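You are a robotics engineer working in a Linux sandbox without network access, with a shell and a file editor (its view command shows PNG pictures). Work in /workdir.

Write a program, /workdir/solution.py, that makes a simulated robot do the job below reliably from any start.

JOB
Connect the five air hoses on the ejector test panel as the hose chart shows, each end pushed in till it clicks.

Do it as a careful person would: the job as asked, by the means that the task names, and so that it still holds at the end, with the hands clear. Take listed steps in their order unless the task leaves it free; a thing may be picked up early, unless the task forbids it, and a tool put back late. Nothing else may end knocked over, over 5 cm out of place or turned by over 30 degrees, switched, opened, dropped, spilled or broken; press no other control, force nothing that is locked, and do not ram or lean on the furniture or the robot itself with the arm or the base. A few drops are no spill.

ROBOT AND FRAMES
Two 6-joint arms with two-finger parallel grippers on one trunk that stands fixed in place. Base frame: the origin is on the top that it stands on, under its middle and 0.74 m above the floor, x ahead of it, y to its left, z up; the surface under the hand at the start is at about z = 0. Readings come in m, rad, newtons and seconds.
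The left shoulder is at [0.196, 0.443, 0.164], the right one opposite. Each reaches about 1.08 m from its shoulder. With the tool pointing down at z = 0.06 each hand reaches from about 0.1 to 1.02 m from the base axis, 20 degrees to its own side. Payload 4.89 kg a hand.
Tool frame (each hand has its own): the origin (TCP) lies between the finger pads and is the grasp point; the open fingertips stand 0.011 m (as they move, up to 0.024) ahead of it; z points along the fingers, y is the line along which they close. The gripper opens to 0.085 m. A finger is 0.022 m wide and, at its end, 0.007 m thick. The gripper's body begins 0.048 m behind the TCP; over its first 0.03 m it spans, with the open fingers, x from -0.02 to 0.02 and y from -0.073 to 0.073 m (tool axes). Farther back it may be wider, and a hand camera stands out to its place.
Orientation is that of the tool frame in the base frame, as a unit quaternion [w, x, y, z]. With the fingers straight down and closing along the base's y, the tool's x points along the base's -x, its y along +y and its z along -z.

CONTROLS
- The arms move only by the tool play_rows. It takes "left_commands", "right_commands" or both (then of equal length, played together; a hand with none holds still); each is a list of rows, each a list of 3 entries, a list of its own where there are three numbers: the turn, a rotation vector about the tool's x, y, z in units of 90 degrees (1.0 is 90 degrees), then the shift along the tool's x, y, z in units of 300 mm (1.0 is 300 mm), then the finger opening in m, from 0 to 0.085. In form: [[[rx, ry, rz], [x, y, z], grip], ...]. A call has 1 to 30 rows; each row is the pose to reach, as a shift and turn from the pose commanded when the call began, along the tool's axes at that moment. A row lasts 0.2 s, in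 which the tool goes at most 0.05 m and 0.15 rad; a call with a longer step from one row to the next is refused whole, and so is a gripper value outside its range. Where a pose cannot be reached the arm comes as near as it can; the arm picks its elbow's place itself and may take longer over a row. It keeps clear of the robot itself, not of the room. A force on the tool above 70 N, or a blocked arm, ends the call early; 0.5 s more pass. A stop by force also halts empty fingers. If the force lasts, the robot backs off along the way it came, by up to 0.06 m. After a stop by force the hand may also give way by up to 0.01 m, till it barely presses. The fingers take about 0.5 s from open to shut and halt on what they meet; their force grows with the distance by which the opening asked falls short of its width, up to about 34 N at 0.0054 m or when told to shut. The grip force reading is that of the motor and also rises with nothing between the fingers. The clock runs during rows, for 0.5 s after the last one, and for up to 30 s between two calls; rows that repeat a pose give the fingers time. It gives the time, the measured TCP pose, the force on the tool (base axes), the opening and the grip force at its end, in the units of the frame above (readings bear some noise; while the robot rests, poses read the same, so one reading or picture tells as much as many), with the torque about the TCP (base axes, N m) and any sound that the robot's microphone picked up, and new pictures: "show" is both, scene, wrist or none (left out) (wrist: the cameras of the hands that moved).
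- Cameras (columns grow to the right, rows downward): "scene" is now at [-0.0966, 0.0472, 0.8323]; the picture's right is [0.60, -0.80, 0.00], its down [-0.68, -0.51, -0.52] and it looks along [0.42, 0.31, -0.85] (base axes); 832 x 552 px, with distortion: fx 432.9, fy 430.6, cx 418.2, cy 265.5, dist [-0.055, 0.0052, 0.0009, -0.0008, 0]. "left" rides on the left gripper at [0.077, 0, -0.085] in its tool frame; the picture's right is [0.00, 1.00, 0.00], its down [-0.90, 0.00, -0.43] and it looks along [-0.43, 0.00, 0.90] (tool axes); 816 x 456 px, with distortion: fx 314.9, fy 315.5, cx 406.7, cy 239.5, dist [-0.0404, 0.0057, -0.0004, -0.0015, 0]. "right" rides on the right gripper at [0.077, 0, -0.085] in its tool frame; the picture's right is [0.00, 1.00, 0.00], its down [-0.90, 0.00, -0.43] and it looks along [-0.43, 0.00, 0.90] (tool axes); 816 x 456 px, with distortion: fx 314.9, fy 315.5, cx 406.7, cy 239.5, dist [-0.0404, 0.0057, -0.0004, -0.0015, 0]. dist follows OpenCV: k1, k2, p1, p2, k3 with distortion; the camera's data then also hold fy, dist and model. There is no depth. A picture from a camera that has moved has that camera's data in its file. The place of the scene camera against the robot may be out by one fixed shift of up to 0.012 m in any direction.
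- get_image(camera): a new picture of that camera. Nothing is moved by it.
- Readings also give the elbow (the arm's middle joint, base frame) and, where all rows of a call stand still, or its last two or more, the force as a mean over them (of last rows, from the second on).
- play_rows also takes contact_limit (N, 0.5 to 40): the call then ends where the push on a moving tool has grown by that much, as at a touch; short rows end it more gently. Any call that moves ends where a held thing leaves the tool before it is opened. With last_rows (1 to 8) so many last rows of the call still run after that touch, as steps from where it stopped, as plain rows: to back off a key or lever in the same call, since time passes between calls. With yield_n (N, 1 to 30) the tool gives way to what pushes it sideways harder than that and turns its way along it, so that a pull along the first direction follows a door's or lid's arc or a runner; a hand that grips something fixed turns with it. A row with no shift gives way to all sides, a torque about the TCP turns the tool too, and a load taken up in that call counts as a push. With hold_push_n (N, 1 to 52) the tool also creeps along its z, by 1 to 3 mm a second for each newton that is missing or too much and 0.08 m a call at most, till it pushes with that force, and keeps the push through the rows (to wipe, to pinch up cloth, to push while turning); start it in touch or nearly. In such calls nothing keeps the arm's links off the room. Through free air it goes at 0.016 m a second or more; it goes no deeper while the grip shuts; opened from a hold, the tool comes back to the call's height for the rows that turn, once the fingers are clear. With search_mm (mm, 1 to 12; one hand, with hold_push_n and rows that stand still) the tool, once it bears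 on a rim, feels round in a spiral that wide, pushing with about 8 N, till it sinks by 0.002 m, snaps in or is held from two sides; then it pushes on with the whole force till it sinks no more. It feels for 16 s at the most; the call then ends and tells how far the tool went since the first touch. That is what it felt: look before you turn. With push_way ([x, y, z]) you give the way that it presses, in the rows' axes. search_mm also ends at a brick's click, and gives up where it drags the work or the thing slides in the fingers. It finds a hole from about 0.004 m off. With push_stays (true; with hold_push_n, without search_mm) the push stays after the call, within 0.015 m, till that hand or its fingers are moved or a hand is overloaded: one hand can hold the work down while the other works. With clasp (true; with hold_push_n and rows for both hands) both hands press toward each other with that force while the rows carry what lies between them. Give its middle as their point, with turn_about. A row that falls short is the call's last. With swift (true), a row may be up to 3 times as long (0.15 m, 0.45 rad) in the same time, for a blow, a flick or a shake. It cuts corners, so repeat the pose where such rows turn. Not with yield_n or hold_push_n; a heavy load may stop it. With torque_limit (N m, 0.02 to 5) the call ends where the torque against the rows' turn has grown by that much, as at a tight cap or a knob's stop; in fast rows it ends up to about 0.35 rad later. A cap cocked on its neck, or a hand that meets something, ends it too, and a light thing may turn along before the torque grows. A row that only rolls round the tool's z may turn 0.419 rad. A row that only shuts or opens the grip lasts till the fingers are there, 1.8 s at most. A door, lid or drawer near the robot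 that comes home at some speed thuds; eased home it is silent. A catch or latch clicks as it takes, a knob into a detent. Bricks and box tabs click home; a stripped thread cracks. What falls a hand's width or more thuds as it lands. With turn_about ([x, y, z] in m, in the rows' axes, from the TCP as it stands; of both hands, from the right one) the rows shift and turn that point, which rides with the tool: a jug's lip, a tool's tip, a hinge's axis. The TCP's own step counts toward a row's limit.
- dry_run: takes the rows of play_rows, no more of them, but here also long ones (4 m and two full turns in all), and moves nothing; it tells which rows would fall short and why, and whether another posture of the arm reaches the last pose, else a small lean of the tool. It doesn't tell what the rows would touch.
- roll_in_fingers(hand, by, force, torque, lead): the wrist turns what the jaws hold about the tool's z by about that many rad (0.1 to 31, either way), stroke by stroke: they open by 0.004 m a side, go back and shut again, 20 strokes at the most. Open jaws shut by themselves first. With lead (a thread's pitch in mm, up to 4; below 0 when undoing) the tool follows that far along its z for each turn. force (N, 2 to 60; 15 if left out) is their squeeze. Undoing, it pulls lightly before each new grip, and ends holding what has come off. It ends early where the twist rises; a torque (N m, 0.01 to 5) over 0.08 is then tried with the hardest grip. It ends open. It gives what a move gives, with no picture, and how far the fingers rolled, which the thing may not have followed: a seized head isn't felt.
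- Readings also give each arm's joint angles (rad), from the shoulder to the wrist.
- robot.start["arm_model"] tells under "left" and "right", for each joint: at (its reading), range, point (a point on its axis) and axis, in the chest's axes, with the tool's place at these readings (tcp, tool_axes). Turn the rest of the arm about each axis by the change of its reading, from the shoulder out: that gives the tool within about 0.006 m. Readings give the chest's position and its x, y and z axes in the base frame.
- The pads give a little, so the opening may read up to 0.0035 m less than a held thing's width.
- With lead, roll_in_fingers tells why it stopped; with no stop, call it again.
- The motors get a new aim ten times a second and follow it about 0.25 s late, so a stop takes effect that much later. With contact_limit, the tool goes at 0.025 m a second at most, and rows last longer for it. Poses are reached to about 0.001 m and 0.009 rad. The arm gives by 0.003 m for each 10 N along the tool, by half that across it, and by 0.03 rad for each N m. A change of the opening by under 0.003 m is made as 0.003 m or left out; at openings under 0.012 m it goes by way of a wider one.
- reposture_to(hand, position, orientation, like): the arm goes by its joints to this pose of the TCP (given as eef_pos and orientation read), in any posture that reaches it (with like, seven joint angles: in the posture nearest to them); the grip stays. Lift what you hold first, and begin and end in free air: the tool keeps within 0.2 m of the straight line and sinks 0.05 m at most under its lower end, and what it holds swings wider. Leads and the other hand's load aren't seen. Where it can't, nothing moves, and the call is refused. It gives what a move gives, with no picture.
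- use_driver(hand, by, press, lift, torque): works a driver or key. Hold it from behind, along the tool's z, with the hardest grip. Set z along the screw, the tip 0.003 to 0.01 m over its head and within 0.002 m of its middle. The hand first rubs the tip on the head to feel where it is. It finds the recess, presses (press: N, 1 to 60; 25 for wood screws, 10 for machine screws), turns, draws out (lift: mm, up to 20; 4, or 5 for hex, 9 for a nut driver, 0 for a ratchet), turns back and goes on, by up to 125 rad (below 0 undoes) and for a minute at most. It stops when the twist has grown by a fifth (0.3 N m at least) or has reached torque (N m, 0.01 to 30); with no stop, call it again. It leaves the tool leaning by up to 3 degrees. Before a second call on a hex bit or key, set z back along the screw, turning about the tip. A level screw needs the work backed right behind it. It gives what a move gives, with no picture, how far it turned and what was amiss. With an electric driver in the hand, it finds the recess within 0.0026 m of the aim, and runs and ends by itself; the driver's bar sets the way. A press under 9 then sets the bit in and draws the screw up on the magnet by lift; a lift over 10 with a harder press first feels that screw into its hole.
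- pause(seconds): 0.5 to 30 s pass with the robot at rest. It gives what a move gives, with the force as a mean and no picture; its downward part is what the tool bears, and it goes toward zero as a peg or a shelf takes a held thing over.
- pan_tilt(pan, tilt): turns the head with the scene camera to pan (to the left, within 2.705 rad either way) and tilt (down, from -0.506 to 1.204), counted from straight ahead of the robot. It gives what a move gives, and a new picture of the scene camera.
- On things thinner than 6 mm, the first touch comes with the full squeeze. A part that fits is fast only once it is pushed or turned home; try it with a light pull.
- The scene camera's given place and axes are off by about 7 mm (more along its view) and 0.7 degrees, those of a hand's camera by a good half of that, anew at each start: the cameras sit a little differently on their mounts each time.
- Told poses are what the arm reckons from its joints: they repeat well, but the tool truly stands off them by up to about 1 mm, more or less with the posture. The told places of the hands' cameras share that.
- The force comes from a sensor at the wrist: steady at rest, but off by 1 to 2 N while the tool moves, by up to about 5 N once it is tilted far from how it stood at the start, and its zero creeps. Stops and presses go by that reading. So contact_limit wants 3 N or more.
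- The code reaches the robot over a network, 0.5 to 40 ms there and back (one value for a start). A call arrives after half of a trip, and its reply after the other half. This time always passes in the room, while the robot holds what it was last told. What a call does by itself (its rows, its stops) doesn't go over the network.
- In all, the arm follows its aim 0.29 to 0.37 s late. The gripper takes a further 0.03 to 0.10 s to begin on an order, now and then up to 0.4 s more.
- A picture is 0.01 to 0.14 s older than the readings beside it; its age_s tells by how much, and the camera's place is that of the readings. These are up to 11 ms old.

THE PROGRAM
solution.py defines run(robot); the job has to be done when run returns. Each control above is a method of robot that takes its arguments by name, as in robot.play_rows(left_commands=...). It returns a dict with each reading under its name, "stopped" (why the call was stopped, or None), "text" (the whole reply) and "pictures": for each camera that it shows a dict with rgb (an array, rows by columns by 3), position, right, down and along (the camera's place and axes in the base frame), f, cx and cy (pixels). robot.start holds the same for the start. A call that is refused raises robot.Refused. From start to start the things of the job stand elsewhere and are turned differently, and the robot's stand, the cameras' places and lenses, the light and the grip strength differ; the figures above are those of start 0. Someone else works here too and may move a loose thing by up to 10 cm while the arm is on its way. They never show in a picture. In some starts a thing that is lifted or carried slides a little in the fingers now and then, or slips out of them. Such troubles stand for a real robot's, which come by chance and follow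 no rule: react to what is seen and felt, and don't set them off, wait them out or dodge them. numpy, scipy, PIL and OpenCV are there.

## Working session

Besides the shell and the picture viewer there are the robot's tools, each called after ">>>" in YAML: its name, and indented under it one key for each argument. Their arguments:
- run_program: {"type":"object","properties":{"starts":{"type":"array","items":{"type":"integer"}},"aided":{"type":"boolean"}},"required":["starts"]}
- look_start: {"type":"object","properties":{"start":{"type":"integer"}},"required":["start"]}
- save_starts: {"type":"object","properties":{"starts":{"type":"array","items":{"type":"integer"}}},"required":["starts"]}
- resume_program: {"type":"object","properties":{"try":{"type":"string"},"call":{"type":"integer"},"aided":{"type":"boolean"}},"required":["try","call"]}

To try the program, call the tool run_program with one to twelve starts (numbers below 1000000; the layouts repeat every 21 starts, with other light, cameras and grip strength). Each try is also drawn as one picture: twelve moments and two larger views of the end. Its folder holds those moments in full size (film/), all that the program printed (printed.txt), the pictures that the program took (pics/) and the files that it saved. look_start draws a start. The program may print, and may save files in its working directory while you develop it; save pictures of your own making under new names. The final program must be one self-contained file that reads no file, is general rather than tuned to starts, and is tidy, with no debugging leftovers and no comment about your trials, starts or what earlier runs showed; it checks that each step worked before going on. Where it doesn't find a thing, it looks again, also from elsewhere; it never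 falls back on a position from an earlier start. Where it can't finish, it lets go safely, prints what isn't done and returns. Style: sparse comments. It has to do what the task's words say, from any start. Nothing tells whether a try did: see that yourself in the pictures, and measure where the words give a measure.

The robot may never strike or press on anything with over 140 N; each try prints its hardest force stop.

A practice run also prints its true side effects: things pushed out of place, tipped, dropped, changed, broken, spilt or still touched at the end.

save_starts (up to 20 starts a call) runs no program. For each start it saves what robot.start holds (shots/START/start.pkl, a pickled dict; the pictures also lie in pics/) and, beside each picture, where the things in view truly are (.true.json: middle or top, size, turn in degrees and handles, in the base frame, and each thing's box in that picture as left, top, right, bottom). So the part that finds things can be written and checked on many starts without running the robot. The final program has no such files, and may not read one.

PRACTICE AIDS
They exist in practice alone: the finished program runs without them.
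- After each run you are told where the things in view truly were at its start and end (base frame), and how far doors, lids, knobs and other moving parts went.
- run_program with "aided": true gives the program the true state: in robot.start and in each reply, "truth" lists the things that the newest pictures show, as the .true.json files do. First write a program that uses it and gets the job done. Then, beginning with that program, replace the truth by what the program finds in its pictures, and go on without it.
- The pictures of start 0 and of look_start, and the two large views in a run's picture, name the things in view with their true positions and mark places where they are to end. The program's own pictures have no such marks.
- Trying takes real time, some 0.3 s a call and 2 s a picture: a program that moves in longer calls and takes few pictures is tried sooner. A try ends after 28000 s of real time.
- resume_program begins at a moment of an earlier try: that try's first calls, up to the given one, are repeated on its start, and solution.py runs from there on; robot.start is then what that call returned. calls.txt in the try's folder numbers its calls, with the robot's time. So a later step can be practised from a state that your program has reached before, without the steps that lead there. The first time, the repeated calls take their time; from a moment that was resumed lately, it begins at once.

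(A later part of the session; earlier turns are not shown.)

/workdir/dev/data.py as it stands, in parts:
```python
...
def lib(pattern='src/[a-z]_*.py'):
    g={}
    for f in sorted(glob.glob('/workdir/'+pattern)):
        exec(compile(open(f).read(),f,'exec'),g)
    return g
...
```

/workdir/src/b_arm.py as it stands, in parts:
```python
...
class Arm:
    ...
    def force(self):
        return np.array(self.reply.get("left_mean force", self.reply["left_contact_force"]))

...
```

```bash
cd /workdir; cat > dev/t32.py <<'E'
import numpy as np,sys,glob
np.set_printoptions(precision=3,suppress=True,linewidth=170)
for d in sys.argv[1:]:
    rows=[l.split() for l in open(f'/workdir/runs/{d}/force.txt')]
    tag=np.array([r[-1] for r in rows]); a=np.array([[float(x) for x in r[:-1]] for r in rows])
    ok=(np.char.find(tag,'tour')>=0)&(a[:,4]==1)
    t=a[ok,1]; R=a[ok,8:17].reshape(-1,3,3); F=a[ok,17:20]; M=a[ok,20:23]; n=len(t)
    print(d,ok.sum(),'raw rms',np.sqrt((F**2).mean(0)))
    I=np.broadcast_to(np.eye(3),(n,3,3)); g=R[:,2,:]
    RM=np.einsum('nij,nk->nijk',R,g).reshape(n,3,9); T=t[:,None,None]/1000
    for name,X in (('R b + c',[R,I]),('+t',[R,I,R*T]),('+It',[R,I,I*T]),('+M',[R,I,RM]),('+M+t',[R,I,RM,R*T])):
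        X=np.concatenate(X,2).reshape(3*n,-1)
        c=np.linalg.lstsq(X,F.ravel(),rcond=None)[0]; r=(F.ravel()-X@c).reshape(n,3); print('  ',name,np.sqrt((r**2).mean(0)),np.abs(r).max().round(2),c[:9]); 
E
python dev/t32.py 037_start111 037_start112 037_start113
```

```text
037_start111 81 raw rms [1.641 1.271 0.973]
   R b + c [0.384 0.627 0.909] 2.86 [-0.048 -0.12  -2.09   1.128 -0.607 -2.243]
   +t [0.382 0.617 0.896] 2.86 [-0.126  0.125 -2.218  1.121 -0.628 -2.21   0.163 -0.5    0.321]
   +It [0.368 0.596 0.898] 2.87 [-0.086 -0.144 -2.138  0.932 -0.292 -2.096  0.379 -0.639 -0.395]
   +M [0.377 0.44  0.869] 2.19 [ 0.553 -1.858 -4.822  1.022 -0.755 -2.417  0.146 -0.769  0.712]
   +M+t [0.384 0.429 0.853] 2.2 [ 0.478 -1.731 -4.916  1.018 -0.766 -2.386  0.153 -0.786  0.747]
037_start112 83 raw rms [1.761 1.337 0.537]
   R b + c [0.988 0.994 0.644] 2.48 [ 0.059  0.085  2.932 -0.489  0.342  2.581]
   +t [0.989 0.994 0.641] 2.48 [ 0.064  0.059  3.017 -0.488  0.345  2.574 -0.011  0.048 -0.166]
   +It [0.992 0.983 0.639] 2.46 [ 0.062  0.058  2.944 -0.405  0.531  2.465 -0.15  -0.346  0.231]
   +M [0.933 0.971 0.479] 2.44 [ 2.282  1.213 10.357 -0.42   0.324  3.919 -1.222 -0.069  2.481]
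   +M+t [0.932 0.97  0.478] 2.46 [ 2.277  1.171 10.391 -0.42   0.33   3.903 -1.208 -0.067  2.482]
037_start113 138 raw rms [0.28  0.881 0.335]
   R b + c [0.316 0.371 0.325] 1.43 [-0.067  0.092 -1.125 -0.267 -0.604 -0.92 ]
   +t [0.31  0.373 0.325] 1.42 [-0.157  0.105 -1.134 -0.271 -0.603 -0.912  0.116 -0.018  0.018]
   +It [0.315 0.357 0.322] 1.28 [-0.072  0.078 -1.146 -0.23  -0.433 -0.85  -0.055 -0.217 -0.113]
   +M [0.32  0.354 0.299] 1.3 [ 0.832 -0.598 -2.876 -0.256 -0.547 -1.153  0.27   0.214  0.985]
   +M+t [0.315 0.355 0.297] 1.27 [ 0.819 -0.586 -2.888 -0.26  -0.548 -1.148  0.286  0.205  1.08 ]
```

```bash
cd /workdir; cat > dev/t32.py <<'E'
import numpy as np,sys,glob
from data import *
G=lib('src/a_*.py')
np.set_printoptions(precision=2,suppress=True,linewidth=190)
for d in sys.argv[1:]:
    rows=[l.split() for l in open(f'/workdir/runs/{d}/force.txt')]
    tag=np.array([r[-1] for r in rows]); a=np.array([[float(x) for x in r[:-1]] for r in rows])
    ok=(np.char.find(tag,'tour')>=0)&(a[:,4]==1)
    q=G['inverse'](a[:,5:8],a[:,8:17].reshape(-1,3,3)); ok&=np.isfinite(q).all(1); q=q[ok]
    t=a[ok,1]; R=a[ok,8:17].reshape(-1,3,3); F=a[ok,17:20]; M=a[ok,20:23]; n=len(t)
    print(d,ok.sum(),'raw rms',np.sqrt((F**2).mean(0)))
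    I=np.broadcast_to(np.eye(3),(n,3,3)); g=R[:,2,:]
    def k(A,f): return np.einsum('nij,nk->nijk',A,f.reshape(n,-1)).reshape(n,3,-1)
    for name,X in (('R b + c',[R,I]),('R q6',[R,I,k(R,q[:,5])]),('R q',[R,I,k(R,q)]),('I q',[R,I,k(I,q)]),('I R',[I,k(I,R)]),('R R',[I,R,k(R,R)]),('I p',[R,I,k(I,a[ok,5:8])])):
        X=np.concatenate(X,2).reshape(3*n,-1)
        c=np.linalg.lstsq(X,F.ravel(),rcond=1e-6)[0]; r=(F.ravel()-X@c).reshape(n,3); print('  ',name,np.sqrt((r**2).mean(0)),np.abs(r).max().round(2),c[:30] if np.sqrt((r**2).mean())<0.25 else ''); 
E
cd dev; python t32.py 037_start111 037_start112 037_start113
```

```text
037_start111 81 raw rms [1.64 1.27 0.97]
   R b + c [0.38 0.63 0.91] 2.86 
   R q6 [0.41 0.63 0.87] 2.67 
   R q [0.43 0.5  0.55] 1.48 
   I q [0.32 0.54 0.52] 1.4 
   I R [0.31 0.4  0.35] 1.09 
   R R [0.38 0.41 0.36] 1.13 
   I p [0.35 0.63 0.88] 2.52 
037_start112 83 raw rms [1.76 1.34 0.54]
   R b + c [0.99 0.99 0.64] 2.48 
   R q6 [0.98 0.91 0.61] 2.26 
   R q [0.91 0.83 0.44] 2.43 
   I q [0.49 0.58 0.43] 1.69 
   I R [0.28 0.28 0.21] 0.88 
   R R [0.86 0.92 0.28] 2.67 
   I p [0.96 0.81 0.54] 2.3 
037_start113 137 raw rms [0.28 0.88 0.33]
   R b + c [0.32 0.37 0.33] 1.43 
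   R q6 [0.32 0.37 0.31] 1.46 
   R q [0.31 0.37 0.24] 1.26 
   I q [0.26 0.32 0.23] 1.32 
   I R [0.23 0.26 0.22] 0.68 [ 2.61  2.15  0.36  0.12 -1.28  0.19  1.4   0.09 -0.38  0.08  0.57  2.8  -0.03 -0.35  1.41  0.3   0.04 -1.96 -0.03  0.13  2.6   0.31  0.51 -0.06 -0.52  0.35  0.81 -0.24  0.07  0.38]
   R R [0.3  0.34 0.22] 1.16 
   I p [0.31 0.35 0.32] 1.59 
```

```bash
cd /workdir; wc -l src/*.py; cat dev/build.sh; cat src/a_geom.py src/b_arm.py
```

```text
  325 src/a_geom.py
   95 src/b_arm.py
  192 src/c_view.py
  243 src/d_find.py
  283 src/e_plan.py
  654 src/f_job.py
 1792 total
#!/bin/bash
cd /workdir
if [ "$1" = final ]; then cat src/[a-z]_*.py | grep -v '#dev$' > solution.py
else cat src/[a-z]_*.py dev/hooks.py > solution.py; fi
python -m pyflakes solution.py 2>/dev/null || python -m py_compile solution.py
wc -l solution.py
"""Connects the five air hoses of the ejector test panel, with the left arm and its camera."""
import collections
import copy
import functools
import itertools

import cv2
import numpy as np
from scipy import ndimage
from scipy.optimize import least_squares
from scipy.sparse import coo_matrix
from scipy.sparse.csgraph import dijkstra
from scipy.spatial import cKDTree
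from scipy.spatial.transform import Rotation

UP = np.array([0.0, 0.0, 1.0])

# The panel's frame lies on the table under port P, x toward the chart.
PORTS = {
    "P": (0.0, 0.0, 0.060), "AIR": (0.023, 0.085, 0.0645),
    "1A": (-0.05, 0.024, 0.060), "LEFT OUT": (-0.025, 0.135, 0.054),
    "2A": (-0.05, -0.024, 0.060), "RIGHT OUT": (-0.025, -0.135, 0.054),
    "1B": (-0.1, 0.024, 0.060), "LEFT BACK": (-0.095, 0.135, 0.054),
    "2B": (-0.1, -0.024, 0.060), "RIGHT BACK": (-0.095, -0.135, 0.054),
}

Hose = collections.namedtuple("Hose", "colour ports")
End = collections.namedtuple("End", "colour centre axis")

# Places along a hose end, from its middle toward its tip.
TIP, FRONT, CHAMFER, REAR, FERRULE = 0.018, 0.008, -0.016, -0.019, -0.025
SLEEVE_R, HOSE_R, HOSE_LENGTH, HOME_DEPTH = 0.0065, 0.003, 0.22, 0.009


def dot(a, b):
    return (a * b).sum(-1)


def norm(v):
    return np.linalg.norm(v, axis=-1)


def unit(v):
    v = np.asarray(v, float)
    return v / np.maximum(norm(v), 1e-12)[..., None]


def across(v, axis):
    return unit(v - axis * dot(v, axis)[..., None])


def heading(angle):
    return np.stack([np.cos(angle), np.sin(angle), np.zeros_like(angle)], -1)


def azimuth(v):
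    return np.arctan2(v[..., 1], v[..., 0])


def wrap(angle):
    return (angle + np.pi) % (2 * np.pi) - np.pi


def rotation(vector):
    return Rotation.from_rotvec(vector).as_matrix()


def turned_about(points, angles):
    return points @ rotation(np.outer(angles, UP)).swapaxes(1, 2)


def turn_between(R0, R1):
    return Rotation.from_matrix(R0.T @ R1).as_rotvec()


def axes(x, z):
    return np.stack([x, np.cross(z, x), z], -1)


def chain(poses, step, turn):
    """Short steps through poses; the first pose is left out."""
    steps = []
    for (p0, R0), (p1, R1) in zip(poses, poses[1:]):
        d = turn_between(R0, R1)
        n = max(1, int(np.ceil(max(norm(p1 - p0) / step, norm(d) / turn))))
        steps += [(p0 + (p1 - p0) * k / n, R0 @ rotation(d * k / n)) for k in range(1, n + 1)]
    return steps


def to_segment(points, a, b):
    d = b - a
    t = np.clip(dot(points - a, d) / np.maximum(dot(d, d), 1e-12), 0, 1)
    return norm(points - a - d * t[..., None])


# ---------------------------------------------------------------- the left arm

BASE = np.array([0.06, 0.42, 0.164])
UPPER_ARM, FOREARM, WRIST_SIDE, WRIST, HAND = 0.425, 0.392, 0.134, 0.1, 0.2421
JOINT_LOW = np.array([-2.2, -0.85, 0.3, -1.05, 0.35, -3.0])
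JOINT_HIGH = np.array([1.25, 1.7, 2.8, 4.65, 2.8, 3.0])
CAMERA_AT = np.array([0.077, 0.0, -0.085])
CAMERA_LEAN = 0.445
FINGERTIP, FINGER_HALF = 0.024, 0.011


def links(q):
    q = np.asarray(q, float)
    out, side = heading(-q[..., 0]), heading(-q[..., 0] - np.pi / 2)

    def lean(a):
        return out * np.sin(a)[..., None] + UP * np.cos(a)[..., None]

    elbow = BASE + UPPER_ARM * lean(q[..., 1])
    wrist1 = elbow + FOREARM * lean(q[..., 1] + q[..., 2])
    pitch = q[..., 1] + q[..., 2] - q[..., 3]
    u = lean(pitch + np.pi / 2)
    z = side * np.cos(q[..., 4:5]) - lean(pitch) * np.sin(q[..., 4:5])
    x = np.cross(z, u) * np.sin(q[..., 5:6]) - u * np.cos(q[..., 5:6])
    wrist2 = wrist1 + WRIST_SIDE * side
    return {"side": side, "u": u, "elbow": elbow, "wrist1": wrist1, "wrist2": wrist2,
            "p": wrist2 + WRIST * u + HAND * z, "R": axes(x, z)}


def forward(q):
    parts = links(q)
    return parts["p"], parts["R"]


def inverse(p, R):
    """Joint angles for poses; NaN where a pose is out of reach."""
    x, z = R[..., 0], R[..., 2]
    w = p - HAND * z - BASE
    reach = norm(w[..., :2])
    with np.errstate(invalid="ignore", divide="ignore"):
        yaw = azimuth(w) + np.arcsin(WRIST_SIDE / reach)
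        out, side = heading(yaw), heading(yaw - np.pi / 2)
        pitch = np.arctan2(-dot(z, out), -z[..., 2])
        u = out * np.cos(pitch)[..., None] - UP * np.sin(pitch)[..., None]
        v = w - WRIST * u
        bend = np.arccos((dot(v, out) ** 2 + v[..., 2] ** 2 - UPPER_ARM ** 2 - FOREARM ** 2)
                         / (2 * UPPER_ARM * FOREARM))
        lift = np.arctan2(dot(v, out), v[..., 2]) - np.arctan2(
            FOREARM * np.sin(bend), UPPER_ARM + FOREARM * np.cos(bend))
        q = np.stack([-yaw, lift, bend, wrap(lift + bend - pitch - 1.8) + 1.8,
                      np.arccos(np.clip(dot(z, side), -1, 1)),
                      np.arctan2(dot(x, np.cross(z, u)), -dot(x, u))], -1)
        good = ((q > JOINT_LOW) & (q < JOINT_HIGH)).all(-1) & (reach > 0.175)
    return np.where(good[..., None], q, np.nan)


def hand_balls(opening):
    """Balls (x, y, z, radius) that cover the hand; the first twelve are the pads."""
    h = opening / 2
    tip = FINGERTIP - 0.013 * (max(opening - 0.02, 0) / 0.065) ** 2
    balls = [(x, s * (h + 0.0035), tip - z, 0.0037)
             for z in (0.003, 0.017, 0.033) for s in (-1, 1) for x in (-0.008, 0.008)]
    for s in (-1, 1):
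        balls += [(0, s * (h + 0.01), tip - 0.028, 0.01), (0, s * (h + 0.014), tip - 0.046, 0.015),
                  (0, s * (h / 2 + 0.034), -0.04, 0.016), (0, s * 0.052, -0.06, 0.017),
                  (0, s * 0.05, -0.08, 0.016), (0, s * 0.014, -0.045, 0.021), (0, s * 0.02, -0.075, 0.026)]
    balls += [(0, 0, z, 0.041) for z in (-0.11, -0.14, -0.17)]
    balls += [(0.083, 0, -0.096, 0.021), (0.058, 0, -0.115, 0.014),
              (-0.05, 0, -0.1, 0.021), (-0.05, 0, -0.117, 0.021)]
    return np.array(balls)


def body_balls(parts, opening):
    """Centres and radii of balls over the hand, then the wrist (nine), then the rest of the arm."""
    side, u, z, elbow = parts["side"], parts["u"], parts["R"][..., 2], parts["elbow"]
    rods = [(parts["p"] - 0.2 * z, parts["p"] - 0.262 * z, 0.046, 3),
            (parts["wrist2"] - 0.025 * u, parts["wrist2"] + 0.06 * u, 0.046, 3),
            (parts["wrist1"] - 0.02 * side, parts["wrist1"] + 0.09 * side, 0.046, 3),
            (parts["wrist1"], elbow, 0.046, 7), (elbow, elbow + 0.15 * side, 0.066, 3)]
    hand = hand_balls(opening)
    arm = np.stack([a + (b - a) * t for a, b, _, n in rods for t in np.linspace(0, 1, n)], -2)
    return (np.concatenate([parts["p"][..., None, :] + hand[:, :3] @ parts["R"].swapaxes(-1, -2), arm], -2),
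            np.r_[hand[:, 3], [r for _, _, r, n in rods for _ in range(n)]])


def to_upper_arm(points, parts):
    """Distance from the base, the shoulder and the upper arm."""
    side, elbow = parts["side"][..., None, :], parts["elbow"][..., None, :]
    return np.minimum(np.minimum(to_segment(points, BASE + 0.138 * side, elbow + 0.138 * side) - 0.052,
                                 to_segment(points, BASE, BASE + 0.15 * side) - 0.065),
                      to_segment(points, BASE * [1, 1, 0], BASE + 0.02 * UP) - 0.075)


# ---------------------------------------------------------------- the room

# Boxes in the panel's frame: x from, x to, y from, y to, top.
PANEL_BOXES = [
    (-0.156, 0.053, -0.179, 0.179, 0.009), (-0.135, 0.02, -0.048, 0.048, 0.047),
    (-0.138, -0.01, 0.12, 0.15, 0.041), (-0.138, -0.01, -0.15, -0.12, 0.041),
    (-0.14, -0.125, 0.113, 0.157, 0.041), (-0.14, -0.125, -0.157, -0.113, 0.041),
    (0.003, 0.043, 0.065, 0.105, 0.052), (0.04, 0.075, 0.075, 0.095, 0.04),
]
TRAY_BOX = (-0.3, 0.08, -0.9, -0.495, 0.07)
LEFT_WALL, BACK_WALL = 0.396, 0.38
CHART_FOOT, CHART_HALF, CHART_TOP, CHART_LEAN, CHART_SCALE = 0.172, 0.23, 0.268, 0.6, 1.11


class Room:
    def __init__(self, origin, yaw=0.0):
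        self.origin, self.yaw = np.asarray(origin, float), yaw
        self.R = rotation(UP * yaw)
        self.plugged = {}
        self.hoses = {}
        self.swing_limit = -np.pi

    def with_hose(self, points):
        """The same room, in which the shoulder may not swing into a hose that will lie along points."""
        first_joint = np.arange(JOINT_LOW[0], JOINT_HIGH[0], 0.02)
        gap = to_segment(points, BASE, BASE + 0.158 * heading(-first_joint[:, None] - np.pi / 2)).min(1)
        room = copy.copy(self)
        if gap.min() < 0.047:
            room.swing_limit = first_joint[gap < 0.066].max(initial=self.swing_limit)
        return room

    def without(self, hose):
        room = copy.copy(self)
        room.plugged = {port: colour for port, colour in self.plugged.items() if port not in hose.ports}
        room.hoses = {other: points for other, points in self.hoses.items() if other != hose}
        return room

    def place(self, local):
        return self.origin + np.asarray(local) @ self.R.T

    def local(self, points):
        return (points - self.origin) @ self.R

    def port(self, name):
        return self.place(PORTS[name])

    def to_panel(self, points, plugs=True):
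        v = self.local(points)
        x, y, z = v[..., 0], v[..., 1], v[..., 2]
        best = np.full(x.shape, 1.0)
        for x0, x1, y0, y1, top in PANEL_BOXES + [TRAY_BOX]:
            dx, dy = np.maximum(x0 - x, x - x1), np.maximum(y0 - y, y - y1)
            best = np.minimum(best, outside(dx, dy, z - top))
        for name, (px, py, top) in PORTS.items():
            r = np.hypot(x - px, y - py)
            best = np.minimum(best, outside(r - 0.0085, z - top))
            if plugs and name in self.plugged:
                best = np.minimum(best, outside(r - SLEEVE_R, z - top - 0.034))
        return best

    def to_walls(self, points):
        v = self.local(points)
        x, y, z = v[..., 0], v[..., 1], v[..., 2]
        face = (CHART_FOOT - x) * np.cos(CHART_LEAN) + z * np.sin(CHART_LEAN)
        chart = np.maximum(outside(face, np.abs(y) - CHART_HALF), z - CHART_TOP)
        mast = outside(np.hypot(points[..., 0] + 0.02, points[..., 1]) - 0.11, points[..., 2] - 0.95)
        return np.minimum.reduce([chart, mast, LEFT_WALL - y, BACK_WALL - x])

    def clearance(self, q, opening):
        """Room to spare, beyond each part's margin, for each row of joint angles."""
        q = np.asarray(q, float)
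        result = np.full(q.shape[:-1], -1.0)
        valid = ~np.isnan(q).any(-1)
        if not valid.any():
            return result
        parts = links(q[valid])
        centres, radii = body_balls(parts, opening)
        n = len(hand_balls(opening))
        margin = np.r_[np.full(12, 0.001), np.full(n - 12, 0.003), np.full(len(radii) - n, 0.01)]
        table = centres[..., 2] - self.origin[2] - radii
        table[:, :12] = np.where(table[:, :12] > 0.0008, 0.05, table[:, :12])
        spare = np.minimum(np.minimum(self.to_panel(centres), self.to_walls(centres) - 0.003) - radii, table)
        own = to_upper_arm(centres[:, :n + 9], parts) - radii[:n + 9]
        fore = to_segment(centres[:, :n], parts["elbow"][:, None], parts["wrist1"][:, None]) - 0.045 - radii[:n]
        result[valid] = np.minimum.reduce([(spare - margin).min(1), own.min(1) - 0.022, fore.min(1) - 0.012,
                                           0.16 * (q[valid][:, 0] - self.swing_limit)])
        return result

    def to_hoses(self, points, hoses=None):
        cloud = np.concatenate([np.full((1, 3), 9.0), *(self.hoses.values() if hoses is None else hoses)])
        return np.minimum(cKDTree(cloud).query(points, distance_upper_bound=0.1)[0], 0.1) - HOSE_R

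    def brushing(self, q, opening, hoses=None, shoulder=True):
        """How far the arm would come into the margin around the hoses."""
        parts = links(np.nan_to_num(q))
        centres, radii = body_balls(parts, opening)
        depth = (radii[:-10] + 0.004 - self.to_hoses(centres[..., :-10, :], hoses)).max(-1)
        return np.maximum(depth, self.shouldering(np.nan_to_num(q)[..., 0], hoses) if shoulder else 0)

    def shouldering(self, first_joint, hoses=None):
        return np.maximum(0.038 - 0.5 * self.to_hoses(BASE + 0.15 * heading(-first_joint - np.pi / 2), hoses), 0)

    def route(self, start, goal, opening, floor=0.0):
        """A free path in joint space, with the TCP above floor; None if there is none."""
        slack = min(0.0, *self.clearance(np.array([start, goal]), opening)) - 1e-4
        low = min(floor, forward(start)[0][2], forward(goal)[0][2]) - 0.01

        def free(a, b):
            q = np.linspace(a, b, int(np.abs(b - a).max() / 0.04) + 2)
            return (forward(q)[0][:, 2].min() >= low and self.clearance(q, opening).min() >= slack
                    and self.brushing(q, opening, shoulder=False).max() <= touch)

        touch = self.brushing(np.array([start, goal]), opening, shoulder=False).max() + 0.002
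        if free(start, goal):
            return [start, goal]
        random = np.random.default_rng(0)
        for spread in np.linspace(0.1, 0.9, 300):
            vias = [start + (goal - start) * t + random.normal(0, spread, 6) * [0.6, 0.6, 0.6, 1, 0.6, 0.6]
                    for t in ([0.5] if random.random() < 0.5 else [0.2, 0.8])]
            path = [start] + [np.clip(v, JOINT_LOW, JOINT_HIGH) for v in vias] + [goal]
            if all(free(a, b) for a, b in zip(path, path[1:])):
                return path
        return None


def outside(*gaps):
    """Signed distance from a body, given the signed gaps to its perpendicular faces."""
    return np.sqrt(sum(np.maximum(g, 0) ** 2 for g in gaps)) + np.minimum(np.maximum.reduce(gaps), 0)


def camera_pose(eye, target, away, above=0.0):
    """The tool pose whose camera looks from eye at target, with the fingers toward away."""
    along = unit(np.asarray(target, float) - eye)
    down = across(np.asarray(away, float), along)
    c, s = np.cos(CAMERA_LEAN - above), np.sin(CAMERA_LEAN - above)
    R = axes(-along * s - down * c, along * c - down * s)
    return eye - R @ CAMERA_AT, R


# ---------------------------------------------------------------- moving

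class Arm:
    def __init__(self, robot, room):
        self.robot, self.room = robot, room
        self.reply = robot.start
        self.aim = self.pose
        self.grip = min(self.width, 0.085)
        self.mount = np.zeros(6)
        self.heard, self.trail = set(), []

    @property
    def pose(self):
        w, x, y, z = self.reply["left_orientation"]
        return np.array(self.reply["left_eef_pos"]), Rotation.from_quat([x, y, z, w]).as_matrix()

    @property
    def joints(self):
        return np.delete(self.reply["left_joint angles"], 2)

    @property
    def width(self):
        return self.reply["left_grip_width"]

    @property
    def force(self):
        return np.array(self.reply.get("left_mean force", self.reply["left_contact_force"]))

    def listen(self, reply):
        self.reply = reply
        self.heard |= {sound for text in reply["text"].split("\n") if text.startswith("heard")
                       for sound in ("snap", "pop") if sound in text}

    def play(self, poses, grip=None, hold=0, loaded=False, **options):
        """Runs through poses; False if the arm was stopped or fell short."""
        if grip is not None:
            self.grip = grip
        poses = chain([self.aim] + (poses or [self.aim]), 0.048, 0.145)
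        poses += poses[-1:] * hold
        for first in range(0, len(poses), 30):
            part = poses[first:first + 30]
            p0, R0 = self.aim
            rows = [[(turn_between(R0, R) / (np.pi / 2)).tolist(), (R0.T @ (p - p0) / 0.3).tolist(), self.grip]
                    for p, R in part]
            self.listen(self.robot.play_rows(left_commands=rows, **options))
            self.aim = part[-1]
            p, R = self.pose
            astray = norm(p - self.aim[0]) > 0.004 or norm(turn_between(R, self.aim[1])) > 0.025
            if self.reply["stopped"] or (astray and not loaded):
                self.aim = self.pose
                self.trail += part[:np.argmin([norm(at - p) + 0.1 * norm(turn_between(turned, R)) for at, turned in part])]
                return False
            self.trail += part
        return True

    def follow(self, poses, limit, carry_on=lambda: True):
        """Like play, but gently and in short calls, with a check after each."""
        path = chain([self.aim] + poses, 0.03, 0.13)
        return all(self.play(path[k:k + 6], contact_limit=limit) and carry_on() for k in range(0, len(path), 6))

    def move(self, p, R=None, step=0.03, turn=0.1, **options):
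        return self.play(chain([self.aim, (p, self.aim[1] if R is None else R)], step, turn), **options)

    def settle(self, p, R):
        """Takes out what is left between the aim and the reached pose."""
        for _ in range(2):
            at, turned = self.pose
            if norm(at - p) < 0.0005 and norm(turn_between(turned, R)) < 0.007:
                break
            self.aim = self.pose
            self.move(p, R, hold=2)

    def travel(self, p, R, floor=0.0, speed=1.0, grip=None, hold=1):
        """Goes to a pose by a free path."""
        goal = inverse(p, R)
        for _ in range(3):
            opening = max(self.width, self.grip if grip is None else grip) if self.grip else self.width
            path = None if np.isnan(goal).any() else self.room.route(self.joints, goal, opening, floor)
            if path is None:
                return False
            q = np.concatenate([np.linspace(a, b, 200) for a, b in zip(path, path[1:])])
            at, turned = forward(q)
            cost = np.maximum.reduce([
                norm(np.diff(at, axis=0)) / 0.042, np.abs(np.diff(q, axis=0)).max(1) / 0.14,
                Rotation.from_matrix(turned[:-1].swapaxes(1, 2) @ turned[1:]).magnitude() / 0.125]) / speed
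            total = np.r_[0, np.cumsum(cost)]
            picks = np.searchsorted(total, np.linspace(0, total[-1], int(total[-1]) + 2)[1:-1])
            if self.play([(at[i], turned[i]) for i in picks] + [(p, R)], grip=grip, hold=hold):
                return True
        return False

    def look(self):
        return View(self.robot.get_image(camera="left")["pictures"]["left"], self.mount, self.pose, self.width)
```

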